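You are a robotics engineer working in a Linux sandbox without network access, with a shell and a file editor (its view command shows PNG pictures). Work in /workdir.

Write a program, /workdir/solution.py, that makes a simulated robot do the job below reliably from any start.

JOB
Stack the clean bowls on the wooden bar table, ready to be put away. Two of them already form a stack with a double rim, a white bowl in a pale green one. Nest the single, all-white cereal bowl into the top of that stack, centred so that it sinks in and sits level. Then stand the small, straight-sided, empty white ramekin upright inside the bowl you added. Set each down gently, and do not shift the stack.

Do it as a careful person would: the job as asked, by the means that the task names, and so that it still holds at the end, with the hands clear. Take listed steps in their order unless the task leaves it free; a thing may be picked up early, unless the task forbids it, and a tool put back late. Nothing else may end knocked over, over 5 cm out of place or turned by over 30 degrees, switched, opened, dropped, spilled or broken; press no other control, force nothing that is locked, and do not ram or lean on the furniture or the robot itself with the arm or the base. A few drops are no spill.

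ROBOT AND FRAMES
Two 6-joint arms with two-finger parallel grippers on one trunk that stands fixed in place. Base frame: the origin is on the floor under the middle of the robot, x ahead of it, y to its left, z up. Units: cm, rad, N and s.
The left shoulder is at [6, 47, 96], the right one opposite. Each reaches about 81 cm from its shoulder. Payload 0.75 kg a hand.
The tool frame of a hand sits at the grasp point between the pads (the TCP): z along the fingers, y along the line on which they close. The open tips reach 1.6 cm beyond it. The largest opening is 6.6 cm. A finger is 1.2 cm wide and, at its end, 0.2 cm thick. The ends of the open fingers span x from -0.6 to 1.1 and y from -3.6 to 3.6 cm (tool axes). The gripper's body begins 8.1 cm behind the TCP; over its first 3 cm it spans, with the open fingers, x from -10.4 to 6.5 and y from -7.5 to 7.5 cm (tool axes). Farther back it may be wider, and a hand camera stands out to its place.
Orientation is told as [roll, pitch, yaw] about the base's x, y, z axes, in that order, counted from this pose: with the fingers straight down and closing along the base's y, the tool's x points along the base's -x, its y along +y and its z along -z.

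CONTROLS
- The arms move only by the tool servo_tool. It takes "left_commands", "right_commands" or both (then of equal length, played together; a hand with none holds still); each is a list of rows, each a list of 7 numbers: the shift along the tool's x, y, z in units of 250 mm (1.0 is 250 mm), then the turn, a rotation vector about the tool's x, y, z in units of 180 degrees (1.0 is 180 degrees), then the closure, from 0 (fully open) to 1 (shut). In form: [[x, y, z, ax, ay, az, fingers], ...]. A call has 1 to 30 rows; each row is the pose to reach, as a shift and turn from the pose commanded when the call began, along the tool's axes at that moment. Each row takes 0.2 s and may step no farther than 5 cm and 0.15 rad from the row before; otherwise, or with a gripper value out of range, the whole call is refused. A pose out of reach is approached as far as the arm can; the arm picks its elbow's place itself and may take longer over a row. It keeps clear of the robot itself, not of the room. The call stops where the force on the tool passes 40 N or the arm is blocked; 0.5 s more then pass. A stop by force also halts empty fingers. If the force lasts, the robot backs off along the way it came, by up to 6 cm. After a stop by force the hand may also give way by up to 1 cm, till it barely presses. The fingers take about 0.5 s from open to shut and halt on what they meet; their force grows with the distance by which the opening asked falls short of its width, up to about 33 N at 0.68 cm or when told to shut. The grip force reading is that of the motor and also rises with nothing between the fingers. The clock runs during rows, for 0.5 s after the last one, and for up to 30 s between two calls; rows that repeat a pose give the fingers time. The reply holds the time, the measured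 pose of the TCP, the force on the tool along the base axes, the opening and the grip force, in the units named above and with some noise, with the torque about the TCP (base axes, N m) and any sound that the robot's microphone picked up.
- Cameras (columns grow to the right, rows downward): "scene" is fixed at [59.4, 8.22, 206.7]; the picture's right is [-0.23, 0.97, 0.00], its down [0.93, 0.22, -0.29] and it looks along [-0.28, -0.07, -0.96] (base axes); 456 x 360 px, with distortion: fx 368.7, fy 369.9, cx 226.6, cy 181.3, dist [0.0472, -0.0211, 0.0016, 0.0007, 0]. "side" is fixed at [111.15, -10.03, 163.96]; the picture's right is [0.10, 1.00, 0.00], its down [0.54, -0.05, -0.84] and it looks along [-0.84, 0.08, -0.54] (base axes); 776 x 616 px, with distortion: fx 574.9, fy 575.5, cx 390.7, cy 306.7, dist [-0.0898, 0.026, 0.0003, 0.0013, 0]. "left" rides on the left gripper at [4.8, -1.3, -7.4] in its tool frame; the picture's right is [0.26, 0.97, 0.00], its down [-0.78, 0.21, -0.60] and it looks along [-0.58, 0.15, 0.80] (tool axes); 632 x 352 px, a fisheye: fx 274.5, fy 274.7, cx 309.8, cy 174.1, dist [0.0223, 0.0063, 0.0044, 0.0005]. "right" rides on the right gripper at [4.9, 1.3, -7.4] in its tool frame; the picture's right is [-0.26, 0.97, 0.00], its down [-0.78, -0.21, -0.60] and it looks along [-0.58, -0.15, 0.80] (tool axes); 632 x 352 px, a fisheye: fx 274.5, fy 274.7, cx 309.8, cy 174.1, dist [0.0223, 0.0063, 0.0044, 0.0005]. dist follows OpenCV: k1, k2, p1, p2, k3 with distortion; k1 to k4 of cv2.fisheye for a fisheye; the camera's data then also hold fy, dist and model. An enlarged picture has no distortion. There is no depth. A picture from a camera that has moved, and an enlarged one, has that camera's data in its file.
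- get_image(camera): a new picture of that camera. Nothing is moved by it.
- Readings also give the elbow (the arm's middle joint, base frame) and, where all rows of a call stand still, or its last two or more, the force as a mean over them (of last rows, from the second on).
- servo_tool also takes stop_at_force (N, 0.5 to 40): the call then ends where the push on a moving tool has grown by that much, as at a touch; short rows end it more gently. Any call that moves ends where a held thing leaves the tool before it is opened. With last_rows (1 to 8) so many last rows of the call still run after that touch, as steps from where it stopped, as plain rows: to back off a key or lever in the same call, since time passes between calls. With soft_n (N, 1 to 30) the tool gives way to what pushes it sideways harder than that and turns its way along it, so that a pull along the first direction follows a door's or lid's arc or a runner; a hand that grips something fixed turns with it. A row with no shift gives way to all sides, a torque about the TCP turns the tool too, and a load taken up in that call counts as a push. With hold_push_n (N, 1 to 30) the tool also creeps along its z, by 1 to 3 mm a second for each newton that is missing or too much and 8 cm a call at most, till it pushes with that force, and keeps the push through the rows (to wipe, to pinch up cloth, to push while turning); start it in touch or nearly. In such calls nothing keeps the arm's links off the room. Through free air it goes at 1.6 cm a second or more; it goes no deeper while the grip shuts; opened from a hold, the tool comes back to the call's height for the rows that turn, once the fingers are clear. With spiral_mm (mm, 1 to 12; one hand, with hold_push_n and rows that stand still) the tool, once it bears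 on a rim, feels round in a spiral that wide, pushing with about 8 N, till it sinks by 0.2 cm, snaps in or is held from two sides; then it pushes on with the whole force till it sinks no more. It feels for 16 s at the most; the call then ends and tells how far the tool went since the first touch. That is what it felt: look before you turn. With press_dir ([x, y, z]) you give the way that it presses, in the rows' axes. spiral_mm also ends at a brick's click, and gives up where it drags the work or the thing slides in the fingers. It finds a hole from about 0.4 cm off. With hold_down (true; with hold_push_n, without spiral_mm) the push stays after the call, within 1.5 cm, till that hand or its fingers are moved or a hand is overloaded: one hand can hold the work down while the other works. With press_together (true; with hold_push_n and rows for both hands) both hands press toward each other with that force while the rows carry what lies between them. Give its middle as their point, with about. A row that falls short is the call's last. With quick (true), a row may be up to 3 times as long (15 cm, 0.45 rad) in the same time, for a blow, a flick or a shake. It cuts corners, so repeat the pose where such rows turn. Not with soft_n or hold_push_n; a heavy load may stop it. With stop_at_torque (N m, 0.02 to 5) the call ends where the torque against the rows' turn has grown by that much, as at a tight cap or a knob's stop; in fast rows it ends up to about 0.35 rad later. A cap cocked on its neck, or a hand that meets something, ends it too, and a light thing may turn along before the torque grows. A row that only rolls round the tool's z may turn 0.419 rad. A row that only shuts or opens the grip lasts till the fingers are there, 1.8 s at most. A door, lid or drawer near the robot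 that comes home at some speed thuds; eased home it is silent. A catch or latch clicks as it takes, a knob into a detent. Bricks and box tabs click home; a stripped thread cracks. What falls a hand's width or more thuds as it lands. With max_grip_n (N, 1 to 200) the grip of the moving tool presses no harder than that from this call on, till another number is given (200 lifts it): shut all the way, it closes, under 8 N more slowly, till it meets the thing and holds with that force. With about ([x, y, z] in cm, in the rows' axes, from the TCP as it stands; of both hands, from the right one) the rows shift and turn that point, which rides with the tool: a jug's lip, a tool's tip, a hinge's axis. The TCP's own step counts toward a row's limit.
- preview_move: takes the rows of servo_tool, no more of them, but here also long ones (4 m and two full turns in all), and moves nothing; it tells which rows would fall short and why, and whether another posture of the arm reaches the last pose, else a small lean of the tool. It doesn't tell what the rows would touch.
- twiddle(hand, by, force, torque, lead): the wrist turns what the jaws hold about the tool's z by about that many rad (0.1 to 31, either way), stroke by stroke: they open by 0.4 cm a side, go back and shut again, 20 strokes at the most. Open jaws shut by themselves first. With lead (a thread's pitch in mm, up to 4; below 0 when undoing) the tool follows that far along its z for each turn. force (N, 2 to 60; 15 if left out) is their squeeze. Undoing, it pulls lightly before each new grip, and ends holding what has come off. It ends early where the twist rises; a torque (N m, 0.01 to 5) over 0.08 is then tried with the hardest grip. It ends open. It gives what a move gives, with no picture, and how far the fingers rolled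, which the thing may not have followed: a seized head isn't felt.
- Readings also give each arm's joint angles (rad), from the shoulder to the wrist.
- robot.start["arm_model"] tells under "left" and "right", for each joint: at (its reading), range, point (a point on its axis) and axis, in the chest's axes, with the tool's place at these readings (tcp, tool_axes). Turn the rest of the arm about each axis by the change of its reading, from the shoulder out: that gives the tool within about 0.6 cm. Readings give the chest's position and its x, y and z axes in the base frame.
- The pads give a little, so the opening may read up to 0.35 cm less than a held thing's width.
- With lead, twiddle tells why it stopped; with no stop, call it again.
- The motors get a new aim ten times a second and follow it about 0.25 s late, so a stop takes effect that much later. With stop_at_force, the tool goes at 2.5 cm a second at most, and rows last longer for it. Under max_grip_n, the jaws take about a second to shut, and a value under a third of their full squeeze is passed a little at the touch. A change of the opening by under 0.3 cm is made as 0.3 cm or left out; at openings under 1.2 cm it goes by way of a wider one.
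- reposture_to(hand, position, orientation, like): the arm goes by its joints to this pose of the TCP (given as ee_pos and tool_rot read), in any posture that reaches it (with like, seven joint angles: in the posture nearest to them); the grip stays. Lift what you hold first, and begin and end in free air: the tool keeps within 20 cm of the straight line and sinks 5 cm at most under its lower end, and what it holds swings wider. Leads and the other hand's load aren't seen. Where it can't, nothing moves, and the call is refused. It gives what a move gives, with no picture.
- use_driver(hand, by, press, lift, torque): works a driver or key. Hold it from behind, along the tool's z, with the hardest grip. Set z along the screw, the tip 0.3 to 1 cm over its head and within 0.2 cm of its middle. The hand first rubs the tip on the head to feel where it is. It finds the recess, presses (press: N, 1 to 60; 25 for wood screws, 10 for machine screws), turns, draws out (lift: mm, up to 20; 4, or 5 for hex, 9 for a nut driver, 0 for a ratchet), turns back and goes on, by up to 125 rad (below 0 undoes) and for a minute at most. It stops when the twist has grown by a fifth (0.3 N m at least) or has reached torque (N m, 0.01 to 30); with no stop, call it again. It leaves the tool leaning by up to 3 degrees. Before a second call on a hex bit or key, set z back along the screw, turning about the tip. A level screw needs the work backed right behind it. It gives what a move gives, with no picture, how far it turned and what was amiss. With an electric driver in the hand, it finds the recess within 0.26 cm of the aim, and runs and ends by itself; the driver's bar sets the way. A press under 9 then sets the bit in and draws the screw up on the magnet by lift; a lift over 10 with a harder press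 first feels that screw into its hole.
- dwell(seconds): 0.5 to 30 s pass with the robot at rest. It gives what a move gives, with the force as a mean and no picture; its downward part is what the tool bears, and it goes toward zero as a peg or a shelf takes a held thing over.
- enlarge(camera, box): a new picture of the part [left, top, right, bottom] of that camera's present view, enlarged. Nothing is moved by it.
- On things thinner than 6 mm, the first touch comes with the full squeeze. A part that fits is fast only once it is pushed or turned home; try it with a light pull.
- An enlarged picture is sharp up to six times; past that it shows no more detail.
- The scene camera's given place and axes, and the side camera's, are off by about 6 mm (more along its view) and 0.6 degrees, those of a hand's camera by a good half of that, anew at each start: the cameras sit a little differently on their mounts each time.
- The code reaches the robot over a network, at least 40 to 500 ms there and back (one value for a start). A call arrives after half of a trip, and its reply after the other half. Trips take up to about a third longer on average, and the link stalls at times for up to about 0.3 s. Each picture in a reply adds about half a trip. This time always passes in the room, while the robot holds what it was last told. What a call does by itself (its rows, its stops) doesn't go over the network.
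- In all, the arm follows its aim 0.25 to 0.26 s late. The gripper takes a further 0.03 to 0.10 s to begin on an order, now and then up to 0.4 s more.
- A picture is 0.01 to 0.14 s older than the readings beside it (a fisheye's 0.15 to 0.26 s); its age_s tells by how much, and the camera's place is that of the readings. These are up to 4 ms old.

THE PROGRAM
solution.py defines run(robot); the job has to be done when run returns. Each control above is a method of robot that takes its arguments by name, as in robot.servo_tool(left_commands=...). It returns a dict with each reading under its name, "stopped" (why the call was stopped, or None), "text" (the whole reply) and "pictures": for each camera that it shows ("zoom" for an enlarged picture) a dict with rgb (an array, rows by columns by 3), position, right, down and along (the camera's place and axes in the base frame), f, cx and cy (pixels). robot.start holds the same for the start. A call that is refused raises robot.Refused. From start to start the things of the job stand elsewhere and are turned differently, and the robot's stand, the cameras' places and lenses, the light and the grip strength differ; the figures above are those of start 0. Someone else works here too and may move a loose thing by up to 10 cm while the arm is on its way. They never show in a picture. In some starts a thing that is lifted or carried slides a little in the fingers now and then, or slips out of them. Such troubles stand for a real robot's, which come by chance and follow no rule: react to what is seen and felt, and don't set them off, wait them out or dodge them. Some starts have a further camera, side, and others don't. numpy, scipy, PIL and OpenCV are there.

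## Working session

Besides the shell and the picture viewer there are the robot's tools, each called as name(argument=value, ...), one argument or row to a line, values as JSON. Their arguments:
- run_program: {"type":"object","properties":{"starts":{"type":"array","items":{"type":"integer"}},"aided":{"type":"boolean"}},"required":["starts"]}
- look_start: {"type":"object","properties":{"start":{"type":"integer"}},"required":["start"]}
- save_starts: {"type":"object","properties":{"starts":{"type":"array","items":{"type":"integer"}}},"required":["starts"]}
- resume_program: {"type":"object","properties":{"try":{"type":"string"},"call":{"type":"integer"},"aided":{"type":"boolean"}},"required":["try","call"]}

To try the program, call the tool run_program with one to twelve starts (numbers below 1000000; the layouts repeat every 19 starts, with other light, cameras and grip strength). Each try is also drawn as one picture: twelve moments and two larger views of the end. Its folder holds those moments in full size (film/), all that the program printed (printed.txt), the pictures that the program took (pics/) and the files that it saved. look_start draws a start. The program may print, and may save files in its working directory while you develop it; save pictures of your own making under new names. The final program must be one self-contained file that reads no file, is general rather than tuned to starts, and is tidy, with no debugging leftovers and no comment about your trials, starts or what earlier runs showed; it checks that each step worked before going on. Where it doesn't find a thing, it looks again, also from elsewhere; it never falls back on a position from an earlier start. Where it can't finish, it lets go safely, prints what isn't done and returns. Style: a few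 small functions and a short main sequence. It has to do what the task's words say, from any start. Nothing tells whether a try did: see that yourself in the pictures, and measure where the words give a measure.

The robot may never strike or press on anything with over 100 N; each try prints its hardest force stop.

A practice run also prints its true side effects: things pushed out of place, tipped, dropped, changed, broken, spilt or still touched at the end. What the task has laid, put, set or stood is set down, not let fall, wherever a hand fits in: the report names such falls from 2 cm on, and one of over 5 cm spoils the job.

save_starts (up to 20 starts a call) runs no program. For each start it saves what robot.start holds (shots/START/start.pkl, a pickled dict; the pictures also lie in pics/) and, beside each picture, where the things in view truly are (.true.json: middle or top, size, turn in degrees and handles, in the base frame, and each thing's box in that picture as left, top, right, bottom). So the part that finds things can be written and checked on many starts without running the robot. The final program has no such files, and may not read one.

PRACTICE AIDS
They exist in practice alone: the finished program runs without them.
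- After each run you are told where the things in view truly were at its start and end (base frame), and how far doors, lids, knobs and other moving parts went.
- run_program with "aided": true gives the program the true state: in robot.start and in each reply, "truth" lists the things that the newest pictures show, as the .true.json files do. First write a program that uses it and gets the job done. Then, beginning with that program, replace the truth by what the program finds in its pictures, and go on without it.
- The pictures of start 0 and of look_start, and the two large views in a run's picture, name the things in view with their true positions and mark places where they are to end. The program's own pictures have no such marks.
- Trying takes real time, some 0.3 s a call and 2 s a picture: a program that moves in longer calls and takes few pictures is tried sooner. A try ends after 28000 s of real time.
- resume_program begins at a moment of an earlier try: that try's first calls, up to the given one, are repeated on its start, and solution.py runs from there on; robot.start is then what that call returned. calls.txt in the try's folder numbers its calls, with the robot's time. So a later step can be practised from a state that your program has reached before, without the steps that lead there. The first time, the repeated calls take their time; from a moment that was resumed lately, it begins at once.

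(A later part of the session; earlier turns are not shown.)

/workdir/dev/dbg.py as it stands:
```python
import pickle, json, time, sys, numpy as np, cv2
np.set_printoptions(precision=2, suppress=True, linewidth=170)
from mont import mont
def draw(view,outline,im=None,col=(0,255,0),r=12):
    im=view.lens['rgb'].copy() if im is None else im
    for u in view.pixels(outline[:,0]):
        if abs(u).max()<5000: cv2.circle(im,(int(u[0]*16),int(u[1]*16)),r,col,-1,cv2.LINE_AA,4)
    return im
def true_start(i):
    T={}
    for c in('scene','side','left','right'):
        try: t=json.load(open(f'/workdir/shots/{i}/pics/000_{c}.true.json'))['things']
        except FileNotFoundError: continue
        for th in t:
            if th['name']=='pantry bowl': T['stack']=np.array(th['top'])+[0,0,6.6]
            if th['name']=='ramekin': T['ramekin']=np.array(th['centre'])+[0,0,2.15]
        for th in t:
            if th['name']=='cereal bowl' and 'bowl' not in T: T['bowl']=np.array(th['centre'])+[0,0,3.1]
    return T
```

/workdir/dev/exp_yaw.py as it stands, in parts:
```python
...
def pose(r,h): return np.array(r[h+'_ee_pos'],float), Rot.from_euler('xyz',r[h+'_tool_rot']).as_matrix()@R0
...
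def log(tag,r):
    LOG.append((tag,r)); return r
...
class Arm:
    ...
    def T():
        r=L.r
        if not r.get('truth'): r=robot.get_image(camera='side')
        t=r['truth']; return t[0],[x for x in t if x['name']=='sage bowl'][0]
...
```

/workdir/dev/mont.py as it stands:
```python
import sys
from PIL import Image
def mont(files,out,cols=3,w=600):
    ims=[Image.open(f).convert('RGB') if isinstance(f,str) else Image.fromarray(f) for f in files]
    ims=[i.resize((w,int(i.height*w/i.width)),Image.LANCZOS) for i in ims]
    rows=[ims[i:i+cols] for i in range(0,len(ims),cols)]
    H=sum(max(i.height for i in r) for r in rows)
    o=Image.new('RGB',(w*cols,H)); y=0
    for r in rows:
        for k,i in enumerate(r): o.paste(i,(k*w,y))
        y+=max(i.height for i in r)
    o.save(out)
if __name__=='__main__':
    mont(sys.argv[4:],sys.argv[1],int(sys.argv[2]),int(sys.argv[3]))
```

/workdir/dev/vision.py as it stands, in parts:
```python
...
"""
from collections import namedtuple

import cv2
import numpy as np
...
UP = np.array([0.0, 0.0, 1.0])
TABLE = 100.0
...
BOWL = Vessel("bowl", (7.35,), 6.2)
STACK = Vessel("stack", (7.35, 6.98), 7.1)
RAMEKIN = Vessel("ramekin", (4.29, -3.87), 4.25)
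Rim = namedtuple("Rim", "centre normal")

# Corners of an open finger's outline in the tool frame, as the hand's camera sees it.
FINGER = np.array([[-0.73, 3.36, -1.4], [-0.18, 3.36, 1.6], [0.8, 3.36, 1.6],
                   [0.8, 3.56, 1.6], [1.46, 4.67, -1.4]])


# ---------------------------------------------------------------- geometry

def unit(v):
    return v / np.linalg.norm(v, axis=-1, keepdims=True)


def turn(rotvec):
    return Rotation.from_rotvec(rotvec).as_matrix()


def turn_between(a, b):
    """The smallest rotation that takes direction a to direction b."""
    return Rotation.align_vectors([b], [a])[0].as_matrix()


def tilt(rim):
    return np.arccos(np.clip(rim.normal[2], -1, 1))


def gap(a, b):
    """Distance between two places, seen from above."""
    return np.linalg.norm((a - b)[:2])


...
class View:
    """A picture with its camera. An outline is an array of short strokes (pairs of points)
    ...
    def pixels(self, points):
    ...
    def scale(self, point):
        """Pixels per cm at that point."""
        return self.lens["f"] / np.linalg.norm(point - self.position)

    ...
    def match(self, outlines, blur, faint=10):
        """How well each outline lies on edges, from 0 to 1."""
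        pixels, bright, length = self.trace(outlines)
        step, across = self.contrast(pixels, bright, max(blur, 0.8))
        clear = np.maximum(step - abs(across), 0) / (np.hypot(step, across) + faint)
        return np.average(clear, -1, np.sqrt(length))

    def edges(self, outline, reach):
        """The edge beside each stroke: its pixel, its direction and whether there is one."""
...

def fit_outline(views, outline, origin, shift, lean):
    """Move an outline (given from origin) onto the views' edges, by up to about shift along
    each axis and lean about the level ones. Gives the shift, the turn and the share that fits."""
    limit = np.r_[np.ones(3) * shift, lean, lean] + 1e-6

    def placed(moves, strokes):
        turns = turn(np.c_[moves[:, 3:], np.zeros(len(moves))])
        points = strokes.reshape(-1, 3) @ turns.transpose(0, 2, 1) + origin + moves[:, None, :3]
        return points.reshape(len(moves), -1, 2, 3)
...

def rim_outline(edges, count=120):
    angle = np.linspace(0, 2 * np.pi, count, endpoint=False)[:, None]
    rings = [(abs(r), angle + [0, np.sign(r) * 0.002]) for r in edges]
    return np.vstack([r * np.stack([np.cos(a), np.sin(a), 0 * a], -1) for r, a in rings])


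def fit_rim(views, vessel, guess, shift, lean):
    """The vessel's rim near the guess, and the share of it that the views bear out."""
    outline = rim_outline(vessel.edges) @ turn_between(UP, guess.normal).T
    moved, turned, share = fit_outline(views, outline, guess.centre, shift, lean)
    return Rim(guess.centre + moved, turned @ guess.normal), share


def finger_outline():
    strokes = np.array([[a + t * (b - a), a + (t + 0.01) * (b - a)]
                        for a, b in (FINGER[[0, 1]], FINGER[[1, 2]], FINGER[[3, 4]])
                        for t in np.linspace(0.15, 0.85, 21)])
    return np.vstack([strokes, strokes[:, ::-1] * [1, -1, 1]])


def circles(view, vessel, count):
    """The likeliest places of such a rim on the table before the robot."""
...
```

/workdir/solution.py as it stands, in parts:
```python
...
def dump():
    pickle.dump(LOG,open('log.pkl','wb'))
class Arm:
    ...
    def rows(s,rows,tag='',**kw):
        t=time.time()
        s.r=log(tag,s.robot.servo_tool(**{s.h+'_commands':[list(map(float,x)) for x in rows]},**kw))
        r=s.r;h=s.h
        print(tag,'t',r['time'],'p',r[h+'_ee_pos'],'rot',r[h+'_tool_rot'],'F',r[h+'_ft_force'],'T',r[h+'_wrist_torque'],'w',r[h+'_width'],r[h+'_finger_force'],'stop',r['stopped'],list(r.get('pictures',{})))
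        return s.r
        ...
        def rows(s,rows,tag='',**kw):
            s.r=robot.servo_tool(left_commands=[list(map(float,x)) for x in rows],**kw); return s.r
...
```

```bash
cd /workdir/dev; cat > q2.py <<'E'
import pickle,numpy as np,cv2
from vision import *
from dbg import true_start
np.set_printoptions(precision=2,suppress=True,linewidth=220)
for i in list(range(19))+list(range(100,120)):
    s=pickle.load(open(f'../shots/{i}/start.pkl','rb')); T=true_start(i)
    out=f'{i:3d} st{T["stack"][:2]} b{T["bowl"][:2]} r{T["ramekin"][:2]} d{np.linalg.norm(T["bowl"][:2]-[6,47]):.0f}'
    for c in('scene','side'):
        p=s['pictures'][c]; d=np.array(p['position'])-T['stack']
        out+=f' | {c} az{np.degrees(np.arctan2(d[1],d[0])):5.0f} el{np.degrees(np.arcsin(d[2]/np.linalg.norm(d))):3.0f} px/cm {p["f"]/np.linalg.norm(d):.1f}'
    print(out)
L=pickle.load(open('../runs/004_start0/log.pkl','rb'))
V={'bowl':BOWL,'stack':STACK,'ramekin':RAMEKIN}
for e in L:
    if e[0]=='fit' and e[1]=='carry':
        _,who,name,views,guess,shift,lean,rim,share,th=e
        out=name
        for lens,pos,ax in views:
            v=View({**lens,'rgb':cv2.imdecode(lens['rgb'],1)}); v.position,v.axes=pos,ax
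            r,sh=fit_rim([v],V[name],Rim(*guess),shift,lean)
            out+=f' | {lens["cam"]} d{r.centre-rim[0]} dn{(r.normal-rim[1])[:2]} {sh:.2f}'
        print(out)
E
python3 q2.py
```

```text
  0 st[51. 17.] b[45. -3.] r[33.8 18.4] d63 | scene az  -46 el 83 px/cm 3.7 | side az  -24 el 41 px/cm 6.6
  1 st[56. 17.] b[50. -3.] r[40.5 11. ] d67 | scene az  -52 el 79 px/cm 3.6 | side az  131 el 54 px/cm 7.7
  2 st[51. 17.] b[35.8 -6.3] r[33.9 11.5] d61 | scene az -131 el 28 px/cm 3.8 | side az  -11 el 58 px/cm 6.5
  3 st[51. 12.] b[45. -8.] r[35.5 11.8] d67 | scene az -171 el 62 px/cm 3.2 | side az  -20 el 44 px/cm 6.7
  4 st[46.  7.] b[ 40. -13.] r[30.4  3.6] d69 | scene az -160 el 64 px/cm 3.4 | side az   64 el 48 px/cm 8.6
  5 st[56. 17.] b[50. -3.] r[39.5 14. ] d67 | scene az -154 el 63 px/cm 4.2 | side az  104 el 56 px/cm 8.2
  6 st[46. 17.] b[31.9 -1.8] r[29.3 22. ] d55 | scene az  -57 el 79 px/cm 3.5 | side az   40 el 48 px/cm 8.4
  7 st[46. 12.] b[ 32.4 -10.1] r[29.3 16.9] d63 | scene az  -64 el 72 px/cm 3.8 | side az   12 el 45 px/cm 6.9
  8 st[46. 12.] b[40. -8.] r[29.9 16.3] d65 | scene az   30 el 82 px/cm 4.9 | side az  123 el 55 px/cm 7.6
  9 st[56. 17.] b[42.4 -4.2] r[38.4 18.9] d63 | scene az   96 el 81 px/cm 4.8 | side az  -44 el 55 px/cm 6.4
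 10 st[51.  7.] b[ 45. -13.] r[33.3  9.1] d72 | scene az -173 el 65 px/cm 3.2 | side az  -45 el 45 px/cm 6.9
 11 st[46. 12.] b[40. -8.] r[28.  13.3] d65 | scene az  155 el 36 px/cm 4.4 | side az   -5 el 49 px/cm 6.6
 12 st[46.  7.] b[ 31.1 -15.4] r[30.5  5.4] d67 | scene az   65 el 67 px/cm 4.5 | side az -121 el 52 px/cm 6.8
 13 st[46.  7.] b[ 32.6 -16.3] r[31.6  4.4] d69 | scene az   25 el 63 px/cm 4.1 | side az -104 el 49 px/cm 7.0
 14 st[46.  7.] b[ 33.6 -13.9] r[32.5  5.9] d67 | scene az -148 el 65 px/cm 4.3 | side az   99 el 60 px/cm 7.7
 15 st[46. 12.] b[40. -8.] r[28.5  7.1] d65 | scene az   96 el 82 px/cm 4.8 | side az  -54 el 56 px/cm 6.4
 16 st[46.  7.] b[ 40. -13.] r[32.2  2.1] d69 | scene az   67 el 43 px/cm 5.4 | side az    9 el 45 px/cm 6.7
 17 st[51. 12.] b[37.3 -8.6] r[34.3  6.1] d64 | scene az   -4 el 64 px/cm 4.0 | side az  -80 el 52 px/cm 7.2
 18 st[51. 12.] b[45. -8.] r[33.5  6.9] d67 | scene az -119 el 61 px/cm 4.3 | side az  -26 el 55 px/cm 6.4
100 st[56. 17.] b[50. -3.] r[39.5 14. ] d67 | scene az  -69 el 75 px/cm 3.6 | side az   84 el 49 px/cm 8.9
101 st[46. 17.] b[31.9 -1.8] r[29.3 22. ] d55 | scene az  143 el 77 px/cm 4.7 | side az  -11 el 59 px/cm 6.2
102 st[46. 12.] b[ 32.4 -10.1] r[29.3 16.9] d63 | scene az   41 el 46 px/cm 5.0 | side az  -45 el 40 px/cm 6.5
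103 st[46. 12.] b[40. -8.] r[29.9 16.3] d65 | scene az  -37 el 80 px/cm 3.6 | side az  -53 el 46 px/cm 5.7
104 st[56. 17.] b[42.4 -4.2] r[38.4 18.9] d63 | scene az  -30 el 82 px/cm 3.8 | side az   73 el 47 px/cm 9.2
105 st[51.  7.] b[ 45. -13.] r[33.3  9.1] d72 | scene az  -24 el 86 px/cm 4.7 | side az  -43 el 42 px/cm 6.9
106 st[46. 12.] b[40. -8.] r[28.  13.3] d65 | scene az  104 el 62 px/cm 5.0 | side az    1 el 67 px/cm 6.2
107 st[46.  7.] b[ 31.1 -15.4] r[30.5  5.4] d67 | scene az  -23 el 42 px/cm 4.0 | side az   65 el 42 px/cm 8.8
108 st[46.  7.] b[ 32.6 -16.3] r[31.6  4.4] d69 | scene az  -84 el 42 px/cm 3.9 | side az   53 el 57 px/cm 8.3
109 st[46.  7.] b[ 33.6 -13.9] r[32.5  5.9] d67 | scene az -159 el 65 px/cm 3.4 | side az   23 el 60 px/cm 6.6
110 st[46. 12.] b[40. -8.] r[28.5  7.1] d65 | scene az -147 el 62 px/cm 4.2 | side az  -34 el 43 px/cm 6.3
111 st[46.  7.] b[ 40. -13.] r[32.2  2.1] d69 | scene az   58 el 43 px/cm 5.5 | side az  -29 el 42 px/cm 6.5
112 st[51. 12.] b[37.3 -8.6] r[34.3  6.1] d64 | scene az   49 el 48 px/cm 4.0 | side az  151 el 40 px/cm 7.1
113 st[51. 12.] b[45. -8.] r[33.5  6.9] d67 | scene az  -84 el 72 px/cm 4.6 | side az -132 el 50 px/cm 5.0
114 st[51. 17.] b[45. -3.] r[33.8 18.4] d63 | scene az  104 el 65 px/cm 5.0 | side az   -8 el 67 px/cm 6.3
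115 st[56. 17.] b[50. -3.] r[40.5 11. ] d67 | scene az  -46 el 80 px/cm 3.7 | side az   87 el 59 px/cm 7.9
116 st[51. 17.] b[35.8 -6.3] r[33.9 11.5] d61 | scene az  116 el 51 px/cm 5.1 | side az   20 el 58 px/cm 7.2
117 st[51. 12.] b[45. -8.] r[35.5 11.8] d67 | scene az -157 el 59 px/cm 3.2 | side az   22 el 49 px/cm 7.4
118 st[46.  7.] b[ 40. -13.] r[30.4  3.6] d69 | scene az -168 el 62 px/cm 3.3 | side az   89 el 61 px/cm 7.8
119 st[56. 17.] b[50. -3.] r[39.5 14. ] d67 | scene az   82 el 61 px/cm 5.3 | side az   16 el 45 px/cm 6.5
bowl | scene d[-0.01 -0.02 -0.02] dn[-0.01  0.  ] 0.88 | side d[-0.08  0.05 -0.07] dn[ 0. -0.] 0.94
bowl | scene d[-0.   -0.   -0.05] dn[-0.  0.] 0.89 | side d[-0.06  0.04 -0.05] dn[ 0. -0.] 0.94
bowl | scene d[ 0.   -0.    0.02] dn[-0.    0.01] 0.91 | side d[-0.05  0.02 -0.04] dn[ 0. -0.] 0.94
bowl | scene d[ 0.   -0.   -0.01] dn[0.01 0.  ] 0.89 | side d[-0.04  0.02 -0.04] dn[ 0. -0.] 0.92
bowl | scene d[ 0.   -0.   -0.02] dn[ 0. -0.] 0.87 | side d[-0.03  0.01 -0.02] dn[ 0. -0.] 0.94
bowl | scene d[ 0.   -0.   -0.01] dn[0. 0.] 0.88 | side d[-0.03  0.02 -0.03] dn[ 0. -0.] 0.94
bowl | scene d[ 0.    0.   -0.01] dn[0. 0.] 0.88 | side d[-0.03  0.01 -0.03] dn[ 0. -0.] 0.94
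bowl | scene d[ 0.  0. -0.] dn[0. 0.] 1.00 | side d[-0.03  0.02 -0.03] dn[ 0. -0.] 0.98
ramekin | scene d[-0.3   0.54 -4.4 ] dn[ 0.03 -0.16] 0.59 | side d[-0.18  0.1  -0.14] dn[ 0. -0.] 0.82
ramekin | scene d[-0.03  0.04 -0.54] dn[ 0.   -0.02] 0.54 | side d[-0.16  0.08 -0.14] dn[ 0. -0.] 0.78
ramekin | scene d[-0.02  0.03 -0.42] dn[ 0.   -0.01] 0.60 | side d[-0.16  0.08 -0.15] dn[ 0. -0.] 0.77
ramekin | scene d[-0.02  0.04 -0.46] dn[ 0.01 -0.01] 0.55 | side d[-0.18  0.09 -0.16] dn[ 0. -0.] 0.78
ramekin | scene d[-0.02  0.04 -0.43] dn[ 0.01 -0.01] 0.53 | side d[-0.2   0.09 -0.19] dn[ 0. -0.] 0.77
ramekin | scene d[-0.01  0.03 -0.31] dn[-0.  0.] 0.69 | side d[-0.18  0.08 -0.16] dn[ 0. -0.] 0.81
ramekin | scene d[-0.02  0.03 -0.27] dn[-0.  0.] 0.95 | side d[-0.17  0.08 -0.16] dn[ 0. -0.] 0.99
```

```bash
cd /workdir; python3 dev/mont.py /tmp/a.png 2 700 runs/004_start0/pics/009_right.png runs/004_start0/pics/010_zoom.png; ls runs/003_start0/pics | head -60 | tr '\n' ' '; grep -n "post" -A6 runs/003_start0/solution.py | head -40; python3 -c "
import pickle
s=pickle.load(open('shots/0/start.pkl','rb'))
import pprint; pprint.pprint(s['arm_model']['right'])"
```

```text
000_left.json 000_left.png 000_right.json 000_right.png 000_scene.json 000_scene.png 000_side.json 000_side.png 001_scene.json 001_scene.png 002_zoom.json 002_zoom.png 003_zoom.json 003_zoom.png 004_zoom.json 004_zoom.png 007_scene.json 007_scene.png 008_zoom.json 008_zoom.png 009_right.json 009_right.png 010_zoom.json 010_zoom.png 011_side.json 011_side.png 012_zoom.json 012_zoom.png 015_left.json 015_left.png 017_left.json 017_left.png 019_left.json 019_left.png 299:def post(arm, target):
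300-    out = unit((arm.shoulder - target) * [1, 1, 0])
301-    side = np.cross(out, UP)
302-    axes = np.column_stack([out, side, -UP]) @ turn([0, -np.radians(25), 0])
303-    arm.move(target + (gap(arm.shoulder, target) - 35) * out + 19 * UP, axes, pace=3)
304-
305-
--
366:    post(right, stack)
367-    watch = Watch(robot, STACK, Rim(stack, UP))
368-    held = pick(left, BOWL, found[BOWL])
369-    bowl = carry(left, BOWL, held, watch, stack, [4.5, 2.8, 2.0, 1.5])
370-    held = pick(left, RAMEKIN, found[RAMEKIN])
371-    carry(left, RAMEKIN, held, watch, bowl.centre, [3.0, 1.5, 0.8])
372-
{'at': [-0.0014, -0.33615, 0.0, 1.58476, 0.00192, 1.90084, 0.00175],
 'axis': [[0.0, 0.0, 1.0],
          [0.0014, 1.0, 0.0],
          [0.0, 0.0, 0.0],
          [0.0014, 1.0, 0.0],
          [0.9485, -0.0013, 0.3166],
          [0.0008, 1.0, 0.0018],
          [-0.0079, 0.0018, -1.0]],
 'point': [[6.0, -47.0, -4.81],
           [6.0, -47.0, 0.0],
           [6.0, -47.0, 0.0],
           [1.73, -46.99, 30.29],
           [20.7, -47.02, 36.62],
           [30.18, -47.03, 39.78],
           [30.1, -47.02, 29.31]],
 'range': [[-3.05433, 3.05433],
           [-1.81514, 1.22173],
           [0.0, 0.0],
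           [0.03491, 3.10669],
           [-3.05433, 3.05433],
           [-1.8326, 2.19911],
           [-3.05433, 3.05433]],
 'slides': [False, False, False, False, False, False, False],
 'tcp': [30.03, -47.0, 19.81],
 'tool_axes': [[-1.0, 0.0034, 0.0071],
               [0.0034, 1.0, 0.0018],
               [-0.0071, 0.0018, -1.0]]}
```

View /tmp/a.png

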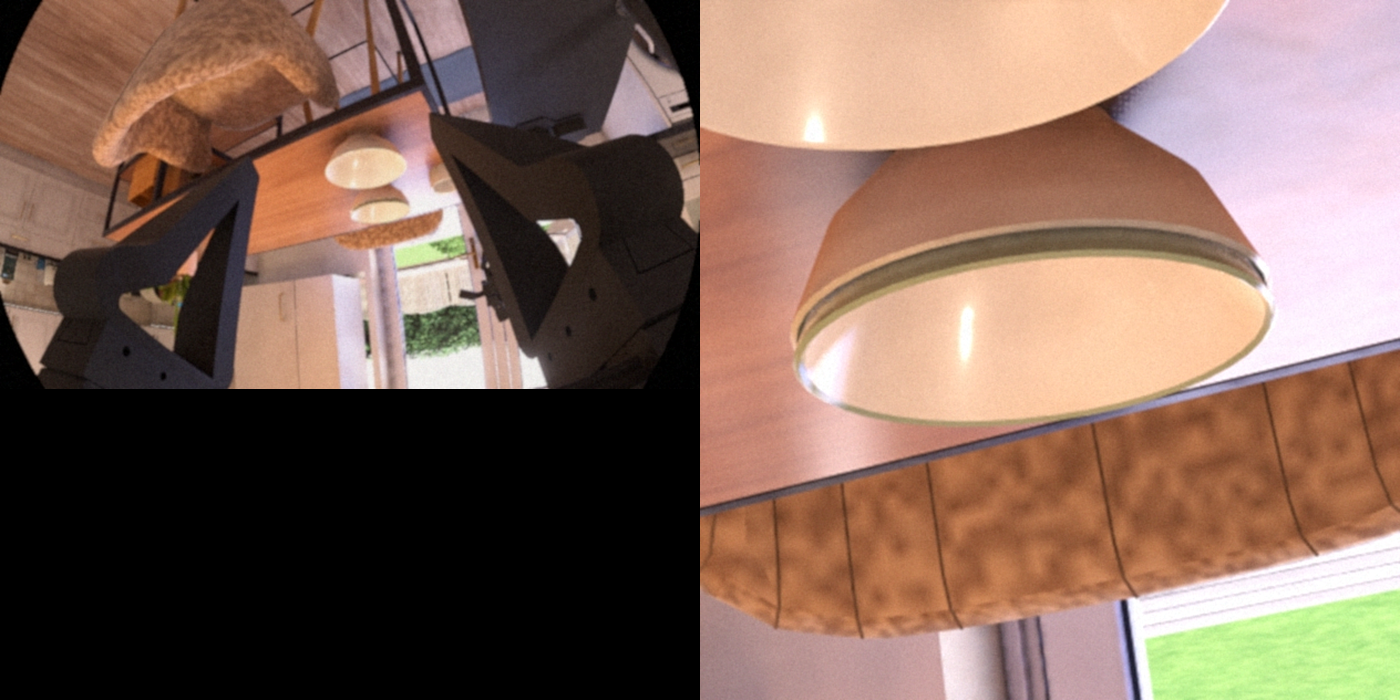

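```bash
cd /workdir/dev; cat > q3.py <<'E'
import pickle,numpy as np,cv2
from vision import *
from dbg import true_start
np.set_printoptions(precision=2,suppress=True,linewidth=220)
s=pickle.load(open('../shots/0/start.pkl','rb'))
R0=np.diag([-1.,1,-1]); p0=np.array(s['right_ee_pos']); A0=Rotation.from_euler('xyz',s['right_tool_rot']).as_matrix()@R0
v=View(s['pictures']['right']); eye=A0.T@(v.position-p0); gaze=v.axes@A0
P=np.array([29.,-20,141])
A=turn(UP*np.radians(55))@turn([0,-np.radians(64),0])@turn(UP*np.radians(-150))@R0
g=unit(np.array([-np.sin(.33),-.08,np.cos(.33)]))
for _ in range(3): A=turn_between(A@g,unit(np.array([49,12,109])-P-A@eye))@A
e=Rotation.from_matrix(A@R0).as_euler('xyz'); print('euler',e,'angle',np.degrees(Rotation.from_matrix(A@R0).magnitude()),'\n',A)
print('wrist',P-20*A[:,2],np.linalg.norm(P-20*A[:,2]-[6,-47,96]),'cam',P+A@eye)
v.position,v.axes=P+A@eye,gaze@A.T
im=v.lens['rgb'].copy()
for i in range(19):
    T=true_start(i)
    for k,col,r in(('stack',(0,255,0),7.35),('bowl',(255,0,0),7.35),('ramekin',(0,0,255),4.3)):
        u=v.pixels(T[k]+rim_outline((r,))[:,0]); cv2.polylines(im,[u.astype(np.int32)],True,col,1)
cv2.imwrite('/tmp/a.png',cv2.resize(im[...,::-1],None,fx=1.6,fy=1.6))
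E
python3 q3.py
```

```text
euler [ 0.76  0.98 -1.2 ] angle 109.4512116658987 
 [[-0.2   0.88  0.42]
 [ 0.52 -0.27  0.81]
 [ 0.83  0.38 -0.4 ]]
wrist [ 20.51 -36.2  149.08] 56.080257603082885 cam [ 26.04 -23.93 148.53]
```

View /tmp/a.png

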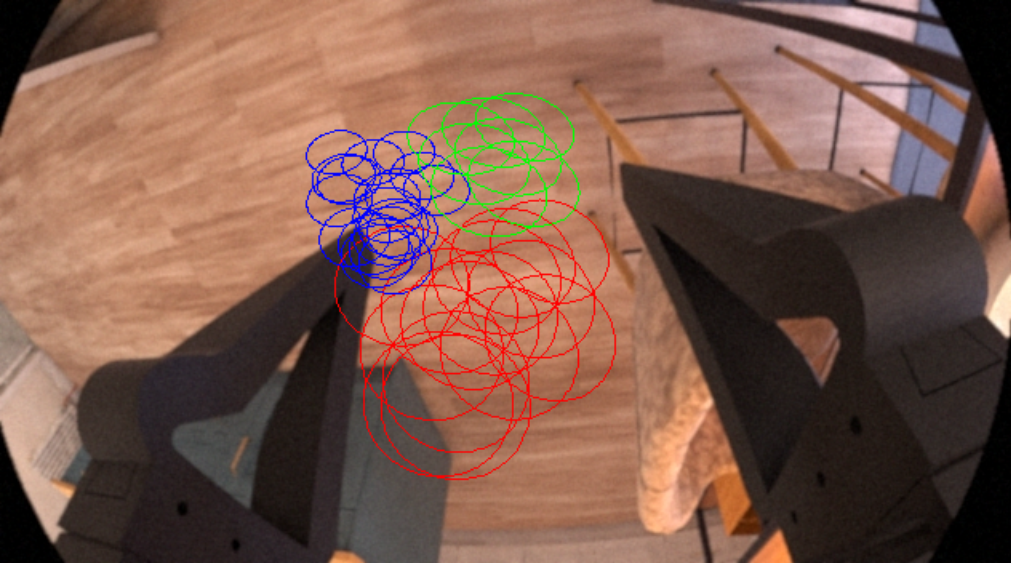

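```bash
cd /workdir/dev; sed -i 's/-np.sin(.33),-.08/-np.sin(.35),0.0/' q3.py; python3 q3.py
cp vision.py vision_old.py; cp motion.py motion_old.py
python3 - <<'E'
s=open('vision.py').read()
old=s[s.index('def fit_outline'):s.index('def rim_outline')]
new='''def fit_outline(views, outline, origin, shift, spin=(0, 0, 0)):
    """Move an outline onto the views' edges, by up to about shift along each axis and spin
    about each axis through origin. Gives the shift, the turn and the share that fits."""
    limit = np.r_[np.ones(3) * shift, spin] + 1e-6
    middle, lever = outline.mean((0, 1)), np.linalg.norm(outline - origin, axis=-1).mean()

    def placed(moves, strokes):
        points = (strokes.reshape(-1, 3) - origin) @ turn(moves[:, 3:]).transpose(0, 2, 1)
        return (points + origin + moves[:, None, :3]).reshape(len(moves), -1, 2, 3)

    random = np.random.default_rng(0)
    moves = random.uniform(-limit, limit, (4000, 6))
    blur = np.clip(max(shift, max(spin) * lever) / 6, 0.12, 0.8)
    while blur > 0.03:
        outlines = placed(moves, outline[::3])
        score = np.mean([v.match(outlines, blur * v.scale(middle)) for v in views], 0)
        best = moves[np.argsort(0.01 * ((moves / limit) ** 2).sum(1) - score)[:30]]
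        step = np.minimum(limit / 2, blur / np.repeat([1, lever], 3))
        moves = np.vstack([best, best.repeat(40, 0) + random.normal(0, step, (1200, 6))])
        blur *= 0.7

    def misses(move):
        strokes = placed(move[None], outline)[0]
        return np.concatenate([((v.pixels(strokes[:, 0]) - pixel) * bright).sum(1)[there]
                               for v, (pixel, bright, there) in zip(views, found)])

    move = best[0]
    for reach in (3, 3, 2.5, 2, 2, 2):
        found = [v.edges(placed(move[None], outline)[0], reach) for v in views]
        weight = 1 / np.hypot(1, misses(move) * 3 / reach)
        move = least_squares(lambda m: np.r_[weight * misses(m), m / limit], move, x_scale=limit).x
    share = (abs(misses(move)) < 1.2).sum() / (len(outline) * len(views))
    return move[:3], turn(move[3:]), share


'''
s=s.replace(old,new)
old=s[s.index('def fit_rim'):s.index('def finger_outline')]
new='''def fit_rim(views, vessel, guess, shift, lean):
    """The vessel's rim near the guess, and the share of it that the views bear out."""
    outline = guess.centre + rim_outline(vessel.edges) @ turn_between(UP, guess.normal).T
    moved, turned, share = fit_outline(views, outline, guess.centre, shift, (lean, lean, 0))
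    return Rim(guess.centre + moved, turned @ guess.normal), share


'''
s=s.replace(old,new)
open('vision.py','w').write(s)
E
cat > motion.py <<'E'


class Lookout:
    """A camera that stands still, and the correction to its given pose."""

    def __init__(self, robot, camera, doubt):
        self.robot, self.camera, self.doubt = robot, camera, doubt
        self.offset, self.turned = np.zeros(3), np.eye(3)
        self.whole = None

    def trued(self, picture):
        view = View(picture)
        view.position, view.axes = view.position + self.offset, view.axes @ self.turned
        return view

    def look(self):
        self.whole = self.robot.get_image(camera=self.camera)["pictures"][self.camera]
        return self.trued(self.whole)

    def close_up(self, centre, radius):
        view = self.trued(self.whole)
        size = np.array(view.grey.shape[::-1])
        half = min(radius * view.scale(centre), size.min() / 2)
        middle = np.clip(view.pixels(centre), half, size - half)
        box = np.r_[middle - half, middle + half].round().astype(int).tolist()
        return self.trued(self.robot.enlarge(camera=self.camera, box=box)["pictures"]["zoom"])

    def true_up(self, rims):
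        """Make this camera agree with the known rims, and exactly so at the stack."""
        view = self.look()
        outline = np.vstack([rim.centre + rim_outline(v.edges[:1]) for v, rim in rims.items()])
        moved, self.turned, _ = fit_outline([view], outline, view.position, 2.5, [self.doubt] * 3)
        self.offset = -moved @ self.turned
        stack = rims[STACK]
        seen, share = fit_rim([self.close_up(stack.centre, 10)], STACK, stack, 1.2, 0)
        self.offset += stack.centre - seen.centre
        return share > 0.4


class Watch:
    """Keeps track of the vessels' rims with the fixed cameras and that of the resting hand."""

    def __init__(self, robot, arm):
        self.lookouts = [Lookout(robot, camera, 0.015) for camera in ("scene", "side")
                         if camera in robot.start["pictures"]]
        self.rims = {}
        with suppress(Trouble):
            self.survey()
        arm.move(*POST)
        self.lookouts.append(Lookout(robot, arm.side, 0.13))
        self.survey()
        self.lookouts = [lookout for lookout in self.lookouts if lookout.true_up(self.rims)]
        if not self.lookouts:
            raise Trouble("no camera has a clear view of the stack")

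    def survey(self):
        for vessel in (STACK, BOWL, RAMEKIN):
            if vessel not in self.rims:
                place = self.search(vessel).centre
                self.rims[vessel] = Rim(np.r_[place[:2], TABLE + vessel.height], UP)

    def search(self, vessel):
        """Look for the vessel all over the table, with one camera after another."""
        others = [rim for other, rim in self.rims.items() if other is not vessel]
        for lookout in self.lookouts:
            for place in circles(lookout.look(), vessel, 4):
                if all(gap(place, rim.centre) > 9 for rim in others):
                    view = lookout.close_up(place, vessel.edges[0] + 3)
                    rim, share = fit_rim([view], vessel, Rim(place, UP), 2.0, 0.02)
                    if share > 0.6:
                        return rim
        raise Trouble(f"the {vessel.name} is not to be seen")

    def sees(self, vessel, guess, shift=1.2, lean=0.08):
        """Whether the vessel is near the guess; if so, its rim is noted."""
        radius = vessel.edges[0] + shift + 1.5
        views = [lookout.close_up(guess.centre, radius) for lookout in self.lookouts]
        rim, share = fit_rim(views, vessel, guess, shift, lean)
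        if share > 0.25:
            self.rims[vessel] = rim
        return share > 0.25

    def seat(self, vessel):
        """Where the middle of the vessel's rim is to end."""
        base, height = SEATS[vessel]
        return self.rims[base].centre + height * UP

    def locate(self, vessel):
        """Find the vessel anew, in its seat or else on the table."""
        seat = self.seat(vessel)
        if not self.sees(vessel, Rim(seat + UP, UP), 2.0, 0.25) or self.rims[vessel].centre[2] < seat[2] - 0.6:
            self.rims[vessel] = self.search(vessel)

    def seated(self, vessel, slack):
        rim, seat = self.rims[vessel], self.seat(vessel)
        return gap(rim.centre, seat) < 1.2 and abs(rim.centre[2] - seat[2]) < slack and tilt(rim) < slack / 6


# ---------------------------------------------------------------- moving

class Arm:
    def __init__(self, robot, side):
        self.robot, self.side = robot, side
        self.shoulder = np.add(robot.start["chest position"], robot.start["arm_model"][side]["point"][1])
        self.closure, self.held = 0.0, None
        self.read(robot.start)
        self.home = self.source = self.position, self.axes
        camera = View(robot.start["pictures"][side])
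        self.eye, self.gaze = (camera.position - self.position) @ self.axes, camera.axes @ self.axes
        self.trust = 0.6

    def read(self, reply):
        self.position = np.array(reply[self.side + "_ee_pos"], float)
        self.axes = orientation(reply[self.side + "_tool_rot"])
        self.width, self.force = reply[self.side + "_width"], reply[self.side + "_ft_force"]

    def play(self, rows):
        try:
            reply = self.robot.servo_tool(**{self.side + "_commands": np.array(rows).tolist()})
        except self.robot.Refused as refusal:
            raise Trouble(f"a move was refused: {refusal}") from refusal
        self.read(reply)
        if reply["stopped"]:
            raise Trouble(f"a move was stopped: {reply['stopped']}")

    def within_reach(self, position, axes):
        """The axes, leant toward the shoulder as far as it takes to get to the position."""
        hinge = unit(np.cross(UP, self.shoulder - position))
        for angle in np.arange(0, 0.9, 0.01):
            leant = turn(hinge * angle) @ axes
            if np.linalg.norm(position - HAND * leant[:, 2] - self.shoulder) < REACH:
                break
        return leant

    def move(self, position, axes=None, pace=3.0):
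        """Go straight to the pose, by about pace a row, easing in and out."""
        axes = self.within_reach(position, self.axes if axes is None else axes)
        shift = (position - self.position) @ self.axes
        spin = Rotation.from_matrix(self.axes.T @ axes).as_rotvec()
        count = min(29, 2 + int(max(np.linalg.norm(shift) / pace, np.linalg.norm(spin) / 0.11)))
        parts = np.r_[1:count + 1, count] / count
        parts -= np.sin(2 * np.pi * parts) / 20
        self.play([[*shift * part / 25, *spin * part / np.pi, self.closure] for part in parts])

    def jaws(self, *widths):
        closures = 1 - np.array(widths) / OPEN
        self.closure = closures[-1]
        self.play([[0] * 6 + [closure] for closure in closures])

    def holding(self):
        return self.closure == 1 and self.width > 0.15

    def view(self):
        """A picture from the hand's camera, whose place is trued on the open fingers."""
        view = View(self.robot.get_image(camera=self.side)["pictures"][self.side])
        view.position, view.axes = self.position + self.axes @ self.eye, self.gaze @ self.axes.T
        fingers = self.position + finger_outline() @ self.axes.T
        shift, _, share = fit_outline([view], fingers, self.position, 1.3)
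        if share > self.trust:
            self.eye, self.trust = self.eye - shift @ self.axes, share
            view.position -= shift
        return view

    def lower(self):
        """Sink in small steps till the held thing bears on something."""
        start = self.position[2]
        for _ in range(16):
            height = self.position[2]
            self.move(self.position - 0.25 * UP)
            stalled = start - height > 0.6 and height - self.position[2] < 0.1
            if stalled or self.force[2] > 20:
                break
        self.move(self.position + 0.25 * UP)


def grip_pose(arm, vessel, rim, swing):
    """The pose that takes the vessel by its wall, swung so far round from the handiest place."""
    grip = GRIPS[vessel]
    aside = 0.9 * np.arctan2(HAND * np.sin(grip.lean), grip.radius)
    out = turn(UP * (aside + swing)) @ unit((arm.shoulder - rim.centre) * [1, 1, 0])
    upright = turn_between(UP, rim.normal) @ np.column_stack([np.cross(UP, out), out, -UP])
    axes = upright @ turn([grip.slope, 0, 0]) @ turn([0, grip.lean, 0])
    return rim.centre + grip.radius * upright[:, 1] + axes @ [-0.3, 0, grip.depth - 1.6], axes


def choose_swing(arm, vessel, rims):
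    """The place on the rim that is easy to reach and keeps the hand off the other things."""
    def cost(swing):
        position, axes = grip_pose(arm, vessel, rims[vessel], swing)
        leant = arm.within_reach(position, axes)
        corners = position + np.vstack([HAND_CORNERS, HAND_CORNERS * [1, -1, 1]]) @ leant.T
        room = min(max(gap(corner, rim.centre) - other.edges[0], corner[2] - rim.centre[2])
                   for corner in corners for other, rim in rims.items()
                   if gap(rim.centre, rims[vessel].centre) > 5 or other is STACK)
        room = min(room, corners[:, 2].min() - TABLE + 1)
        return 0.3 * abs(swing) + np.linalg.norm(leant - axes) + max(0, 2.5 - room)

    return min(np.radians(np.arange(-60, GRIPS[vessel].most_swing + 1, 10)), key=cost)


# ---------------------------------------------------------------- the job

def observe(arm, watch, vessel, shift=1.5, lean=0.1):
    """See where the held vessel is, and note how it sits in the hand."""
    guess = Rim(arm.position + arm.axes @ arm.held.centre, arm.axes @ arm.held.normal)
    if not arm.holding():
        raise Trouble(f"the {vessel.name} is not in the hand")
    if not (watch.sees(vessel, guess, shift, lean) or watch.sees(vessel, guess, 4, 0.4)):
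        raise Trouble(f"the held {vessel.name} is not to be seen")
    rim = watch.rims[vessel]
    arm.held = Rim((rim.centre - arm.position) @ arm.axes, rim.normal @ arm.axes)
    return rim


def take(arm, watch, vessel):
    """Shut the fingers on the wall between them and lift the vessel a little."""
    arm.jaws(*np.linspace(arm.width, 0, 4)[1:], 0)
    arm.source = arm.position, arm.axes
    arm.move(arm.position + 3 * UP, pace=0.7)
    observe(arm, watch, vessel, 3.5, 0.2)


def pick(arm, watch, vessel):
    """Steer the fingers over the vessel's wall by the hand's camera, and take it."""
    rim, swing = watch.rims[vessel], choose_swing(arm, vessel, watch.rims)
    nested = gap(rim.centre, watch.seat(vessel)) < 5
    position, axes = grip_pose(arm, vessel, rim, swing)
    arm.move(position - 10 * axes[:, 2] * [1, 1, 0] + 12 * UP, axes)
    for step, back in enumerate((4, 0.4, 0, 0, 0, 0, 0)):
        rim, share = fit_rim([arm.view()], vessel, rim, *((1.8, 0.06) if step else (5, 0.15)))
        if share < 0.3:
            raise Trouble(f"the {vessel.name} is no longer where it was")
        position, axes = grip_pose(arm, vessel, rim, swing)
        if np.all(abs((position - arm.position) @ axes) < [0.45, 0.4, 0.18]):
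            break
        if nested and step == 1:
            arm.jaws(2.8)
        arm.move(position - back * axes[:, 2], axes, pace=1.5)
    arm.held = Rim((rim.centre - position) @ axes, rim.normal @ axes)
    take(arm, watch, vessel)


def bring(arm, vessel, goal, swing=0.0):
    """Move the held vessel so that its rim lies level round the goal."""
    _, axes = grip_pose(arm, vessel, Rim(goal, UP), swing)
    axes = turn_between(axes @ arm.held.normal, UP) @ axes
    arm.move(goal - axes @ arm.held.centre, axes, pace=1.3)


def carry(arm, watch, vessel):
    """Raise the vessel beside what it goes into, and bring it over that."""
    base = SEATS[vessel][0]
    for _ in range(3):
        over = watch.rims[base].centre + (vessel.height + 2.2) * UP
        away = (watch.rims[vessel].centre - over) * [1, 1, 0]
        bring(arm, vessel, over + unit(away) * min(np.linalg.norm(away), 15))
        observe(arm, watch, vessel, 2.5, 0.15)
        bring(arm, vessel, over)
        observe(arm, watch, vessel, 2.5, 0.15)
        if watch.sees(base, watch.rims[base], 0.6, 0.01):
            return
        bring(arm, vessel, over + 15 * unit((arm.shoulder - over) * [1, 1, 0]))
        observe(arm, watch, vessel, 2.5, 0.15)
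        watch.rims[base] = watch.search(base)
    raise Trouble(f"the {base.name} keeps eluding the cameras")


def centre(arm, watch, vessel, swing):
    """Hold the vessel level and centred, a little above its seat."""
    goal = watch.seat(vessel) + 2.2 * UP
    bring(arm, vessel, goal + 2 * UP, swing)
    for _ in range(7):
        rim = observe(arm, watch, vessel)
        miss = goal - rim.centre
        if abs(miss[2]) > 0.7 or tilt(rim) > 0.045:
            bring(arm, vessel, goal, swing)
        elif gap(goal, rim.centre) > 0.13:
            arm.move(arm.position + miss * [1, 1, 0])
        else:
            return
    if gap(goal, rim.centre) > 0.5:
        raise Trouble(f"the {vessel.name} could not be centred")


def set_down(arm, watch, vessel):
    """Lower the vessel into its seat. While it sits high or askew, turn it a little and retry."""
    for swing in np.radians([0, -9, -18, 9, -4.5]):
        if not arm.holding():
            take(arm, watch, vessel)
        centre(arm, watch, vessel, swing)
        arm.lower()
        if observe(arm, watch, vessel).centre[2] < watch.seat(vessel)[2] + 1.3:
            arm.jaws(0.8, 1.4)
            if watch.sees(vessel, watch.rims[vessel]) and watch.seated(vessel, 0.4):
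                return


def withdraw(arm):
    """Put back whatever is still held, let go, and take the hand home."""
    if arm.holding():
        position, axes = arm.source
        height = max(arm.position[2], TABLE + 16)
        for place in (np.r_[arm.position[:2], height], np.r_[position[:2], height], position + 2 * UP):
            with suppress(Trouble):
                arm.move(place, axes, pace=1.3)
        with suppress(Trouble):
            arm.lower()
    with suppress(Trouble):
        arm.jaws(max(1.4, min(arm.width, OPEN)))
        arm.move(arm.position - 5 * arm.axes[:, 2], pace=1.0)
    with suppress(Trouble):
        inward = 8 * unit((arm.shoulder - arm.position) * [1, 1, 0])
        arm.move(arm.position + inward + max(0, TABLE + 19 - arm.position[2]) * UP)
        arm.jaws(OPEN)
        arm.move(*arm.home)


def add(arm, watch, vessel):
    """Put the vessel in its seat, and see with the hand away that it sits there."""
    for _ in range(6):
        try:
            pick(arm, watch, vessel)
            carry(arm, watch, vessel)
            set_down(arm, watch, vessel)
        except Trouble as trouble:
            print(f"Looking again: {trouble}.")
        withdraw(arm)
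        watch.locate(vessel)
        if watch.seated(vessel, 1.1):
            return
    raise Trouble(f"the {vessel.name} could not be seated")


def run(robot):
    left, right = Arm(robot, "left"), Arm(robot, "right")
    to_do = [BOWL, RAMEKIN]
    try:
        watch = Watch(robot, right)
        while to_do:
            add(left, watch, to_do[0])
            to_do.pop(0)
        print("The bowl is nested in the stack, and the ramekin stands in it.")
    except Trouble as trouble:
        print(f"Not put in place: the {' and the '.join(v.name for v in to_do)}; {trouble}.")
    with suppress(Trouble):
        right.move(*right.home)
E
python3 - <<'E'
s=open('/workdir/dev/vision.py').read()
s=s.replace("from collections import namedtuple\n","from collections import namedtuple\nfrom contextlib import suppress\n")
s=s.replace('''Rim = namedtuple("Rim", "centre normal")
''','''Rim = namedtuple("Rim", "centre normal")

# What each vessel goes into, and how far its rim then lies above that one's.
SEATS = {BOWL: (STACK, 1.0), RAMEKIN: (BOWL, -0.45)}

# The fingers pinch the wall at this radius: they slope with it, lean along it and reach so deep.
Grip = namedtuple("Grip", "radius slope lean depth most_swing")
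GRIPS = {BOWL: Grip(7.2, np.radians(25), 0.0, 1.3, 60), RAMEKIN: Grip(4.08, 0.0, np.radians(40), 1.6, 20)}

OPEN = 6.6    # the fingers' widest opening
HAND = 20.0   # from the wrist to the grasp point
REACH = 57.0  # the farthest from the shoulder that the wrist moves well
HAND_CORNERS = np.array([[0.3, 3.6, 1.6], [0, 5.2, -2], [0, 6.8, -5], [-3, 7.5, -8.1], [3, 7.5, -8.1],
                         [-10.4, 2.2, -8.1], [6.5, 2.5, -7.4]])
''')
s=s.replace('''# ---------------------------------------------------------------- geometry
''','''class Trouble(Exception):
    """A step didn't work."""


# ---------------------------------------------------------------- geometry
''')
s=s.replace('''def turn_between''','''def orientation(roll_pitch_yaw):
    """The tool's axes as columns."""
    return Rotation.from_euler("xyz", roll_pitch_yaw).as_matrix() * [-1, 1, -1]


def turn_between''',1)
s=s.replace('''
# Corners of an open''','''
# From here the right hand's camera looks down on the table, clear of the left arm.
POST, POST_TURN = np.array([29.0, -20.0, 141.0]), [0.7, 1.02, -1.2]

# Corners of an open''')
open('/workdir/dev/vision.py','w').write(s)
m=open('/workdir/dev/motion.py').read().replace("arm.move(*POST)","arm.move(POST, orientation(POST_TURN))")
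open('/workdir/dev/motion.py','w').write(m)
E
```

```text
euler [ 0.66  1.01 -1.22] angle 107.84745367523041 
 [[-0.18  0.92  0.34]
 [ 0.5  -0.21  0.84]
 [ 0.85  0.32 -0.42]]
wrist [ 22.19 -36.84 149.36] 56.67983388117183 cam [ 26.82 -24.21 148.65]
```

```bash
cd /workdir/dev; sed -i 's/\[0.7, 1.02, -1.2\]/[0.66, 1.01, -1.22]/' vision.py
python3 - <<'E'
m=open('motion.py').read()
m=m.replace('''for corner in corners for other, rim in rims.items()
                   if gap(rim.centre, rims[vessel].centre) > 5 or other is STACK)''','''for corner in corners for other, rim in rims.items() if other is not vessel)''')
open('motion.py','w').write(m)
E
cat > wrap.py <<'E'


# ======== debugging wrapper
import pickle as _pk, traceback as _tb, inspect as _ins, builtins as _bi
np.set_printoptions(precision=2, suppress=True, linewidth=250)
_LOG = []; _STATE = {'truth': None, 'n': 0, 'nudge': ''}; _TXT = []
_NOSIDE = False
def _p(*a): _TXT.append(' '.join(map(str, a)))
def print(*a): _p('>>>', *a); _bi.print(*a)
class _Proxy:
    def __init__(s, robot):
        s._r = robot; s.start = dict(robot.start); s.Refused = robot.Refused
        if _NOSIDE: s.start['pictures'] = {k: v for k, v in s.start['pictures'].items() if k != 'side'}
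    def __getattr__(s, name):
        f = getattr(s._r, name)
        def call(**kw):
            r = f(**kw); _STATE['n'] += 1
            for p in r.get('pictures', {}).values(): p['call'] = _STATE['n']; p['cam'] = kw.get('camera'); p['truth'] = r.get('truth')
            if name == 'servo_tool':
                h = 'left' if 'left_commands' in kw else 'right'; rows = kw[h + '_commands']
                who = [fr.function for fr in _ins.stack()[1:5] if fr.function not in ('play', 'move', 'jaws', 'bring')][0]
                _p(f"#{_STATE['n']} t{r['time']} {who} n{len(rows)} d{np.array(rows[-1][:3])*25} r{np.linalg.norm(rows[-1][3:6])*180:.0f} p{r[h+'_ee_pos']} F{r[h+'_ft_force']} w{r[h+'_width']} g{r[h+'_finger_force']} q6 {r[h+'_joint angles'][-1]}", r['stopped'] or '', *[l for l in r['text'].split('\n') if 'sound' in l or 'hear' in l or 'short' in l])
            _LOG.append(('call', name, kw, {k: v for k, v in r.items() if k != 'pictures'}))
            return r
        return call
def _true(vessel, views, at):
    want = {'bowl': 'cereal bowl', 'stack': 'sage bowl', 'ramekin': 'ramekin'}[vessel.name]
    c = [th for v in views for th in v.lens.get('truth') or [] if th['name'] == want and 'centre' in th]
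    sage = [th for v in views for th in v.lens.get('truth') or [] if th['name'] == 'sage bowl']
    if vessel.name == 'bowl' and sage: c = [th for th in c if not (gap(np.array(th['centre']), np.array(sage[0]['centre'])) < 1.5 and th['centre'][2] < sage[0]['centre'][2])]
    return (c[0] if c else None), (sage[0] if sage else None)
def _pack(views): return [({**v.lens, 'rgb': cv2.imencode('.jpg', v.lens['rgb'], [1, 97])[1]}, v.position.copy(), v.axes.copy()) for v in views]
def _shares(views, outline):
    out = []
    for v in views:
        pixel, bright, there = v.edges(outline, 2)
        out.append(float((there & (abs(((v.pixels(outline[:, 0]) - pixel) * bright).sum(1)) < 1.2)).mean()))
    return np.array(out)
_fit_rim = fit_rim
def fit_rim(views, vessel, guess, shift, lean):
    rim, share = _fit_rim(views, vessel, guess, shift, lean)
    th, sage = _true(vessel, views, rim.centre); mid = rim.centre - rim.normal * (2.12 if vessel.name == 'ramekin' else 3.1)
    who = [fr.function for fr in _ins.stack()[1:5] if fr.function not in ('sees', 'observe')][0]
    each = _shares(views, rim.centre + rim_outline(vessel.edges) @ turn_between(UP, rim.normal).T)
    _p(f"  fit[{who}] {vessel.name} {','.join(v.lens.get('cam')[:2] for v in views)}#{views[-1].lens.get('call')} c{rim.centre} n{rim.normal[:2]} dg{np.linalg.norm(rim.centre - guess.centre):.1f} share {share:.2f} {each}",
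          f"| true {th['centre']} t{th['tilt']} y{th['yaw']} err {mid - th['centre']}" if th else '', f"sage {sage['centre']} y{sage['yaw']}" if sage and who in ('set_down', 'locate') else '')
    _LOG.append(('fit', who, vessel.name, _pack(views), tuple(guess), shift, lean, tuple(rim), share, th))
    return rim, share
_fit_outline = fit_outline
def fit_outline(views, outline, origin, shift, spin=(0, 0, 0)):
    out = _fit_outline(views, outline, origin, shift, spin)
    who = _ins.stack()[1].function
    if who != 'fit_rim': _p(f"  outline[{who}] {views[0].lens.get('cam')} shift{out[0]} turn{np.degrees(Rotation.from_matrix(out[1]).as_rotvec())} share {out[2]:.2f}")
    return out
_choose = choose_swing
def choose_swing(arm, vessel, rims):
    s = _choose(arm, vessel, rims); p, a = grip_pose(arm, vessel, rims[vessel], s)
    _p(f"  swing {np.degrees(s):.0f} pitch {np.degrees(Rotation.from_matrix(a.T @ arm.within_reach(p, a)).magnitude()):.0f}")
    return s
_run = run
def run(robot):
    try: _run(_Proxy(robot))
    except Exception: print(_tb.format_exc())
    finally:
        _pk.dump(_LOG, open('log.pkl', 'wb')); open('trace.txt', 'w').write('\n'.join(_TXT) + '\n')
E
cat vision.py motion.py wrap.py > ../solution.py; python3 -c "import ast;ast.parse(open('/workdir/solution.py').read())"
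```

```text
(no output)
```

run_program(
  starts=[0],
  aided=true,
)

```text
start 0: the program ran to its end; ended at 209 s after 133 calls; force stops 0; side effects: none; picture: runs/009_start0/film.png
truly, at the start (base frame, cm): cereal bowl middle [45.0, -3.0, 103.1], turned 90.0 degrees; pantry bowl top [51.0, 17.0, 100.5], turned 90.0 degrees; ramekin middle [33.8, 18.4, 102.1], turned -4.0 degrees; sage bowl middle [51.0, 17.0, 104.0], turned 90.0 degrees; cereal bowl middle [51.0, 17.0, 103.1], turned 90.0 degrees
truly, at the end (base frame, cm): cereal bowl middle [51.0, 17.0, 105.1], turned 90.0 degrees; pantry bowl top [51.0, 17.0, 100.5], turned 90.0 degrees; ramekin middle [51.0, 17.0, 105.5], turned 7.0 degrees; sage bowl middle [51.0, 17.0, 104.1], turned 90.0 degrees; cereal bowl middle [51.0, 17.0, 103.1], turned 90.0 degrees
The bowl is nested in the stack, and the ramekin stands in it.
```

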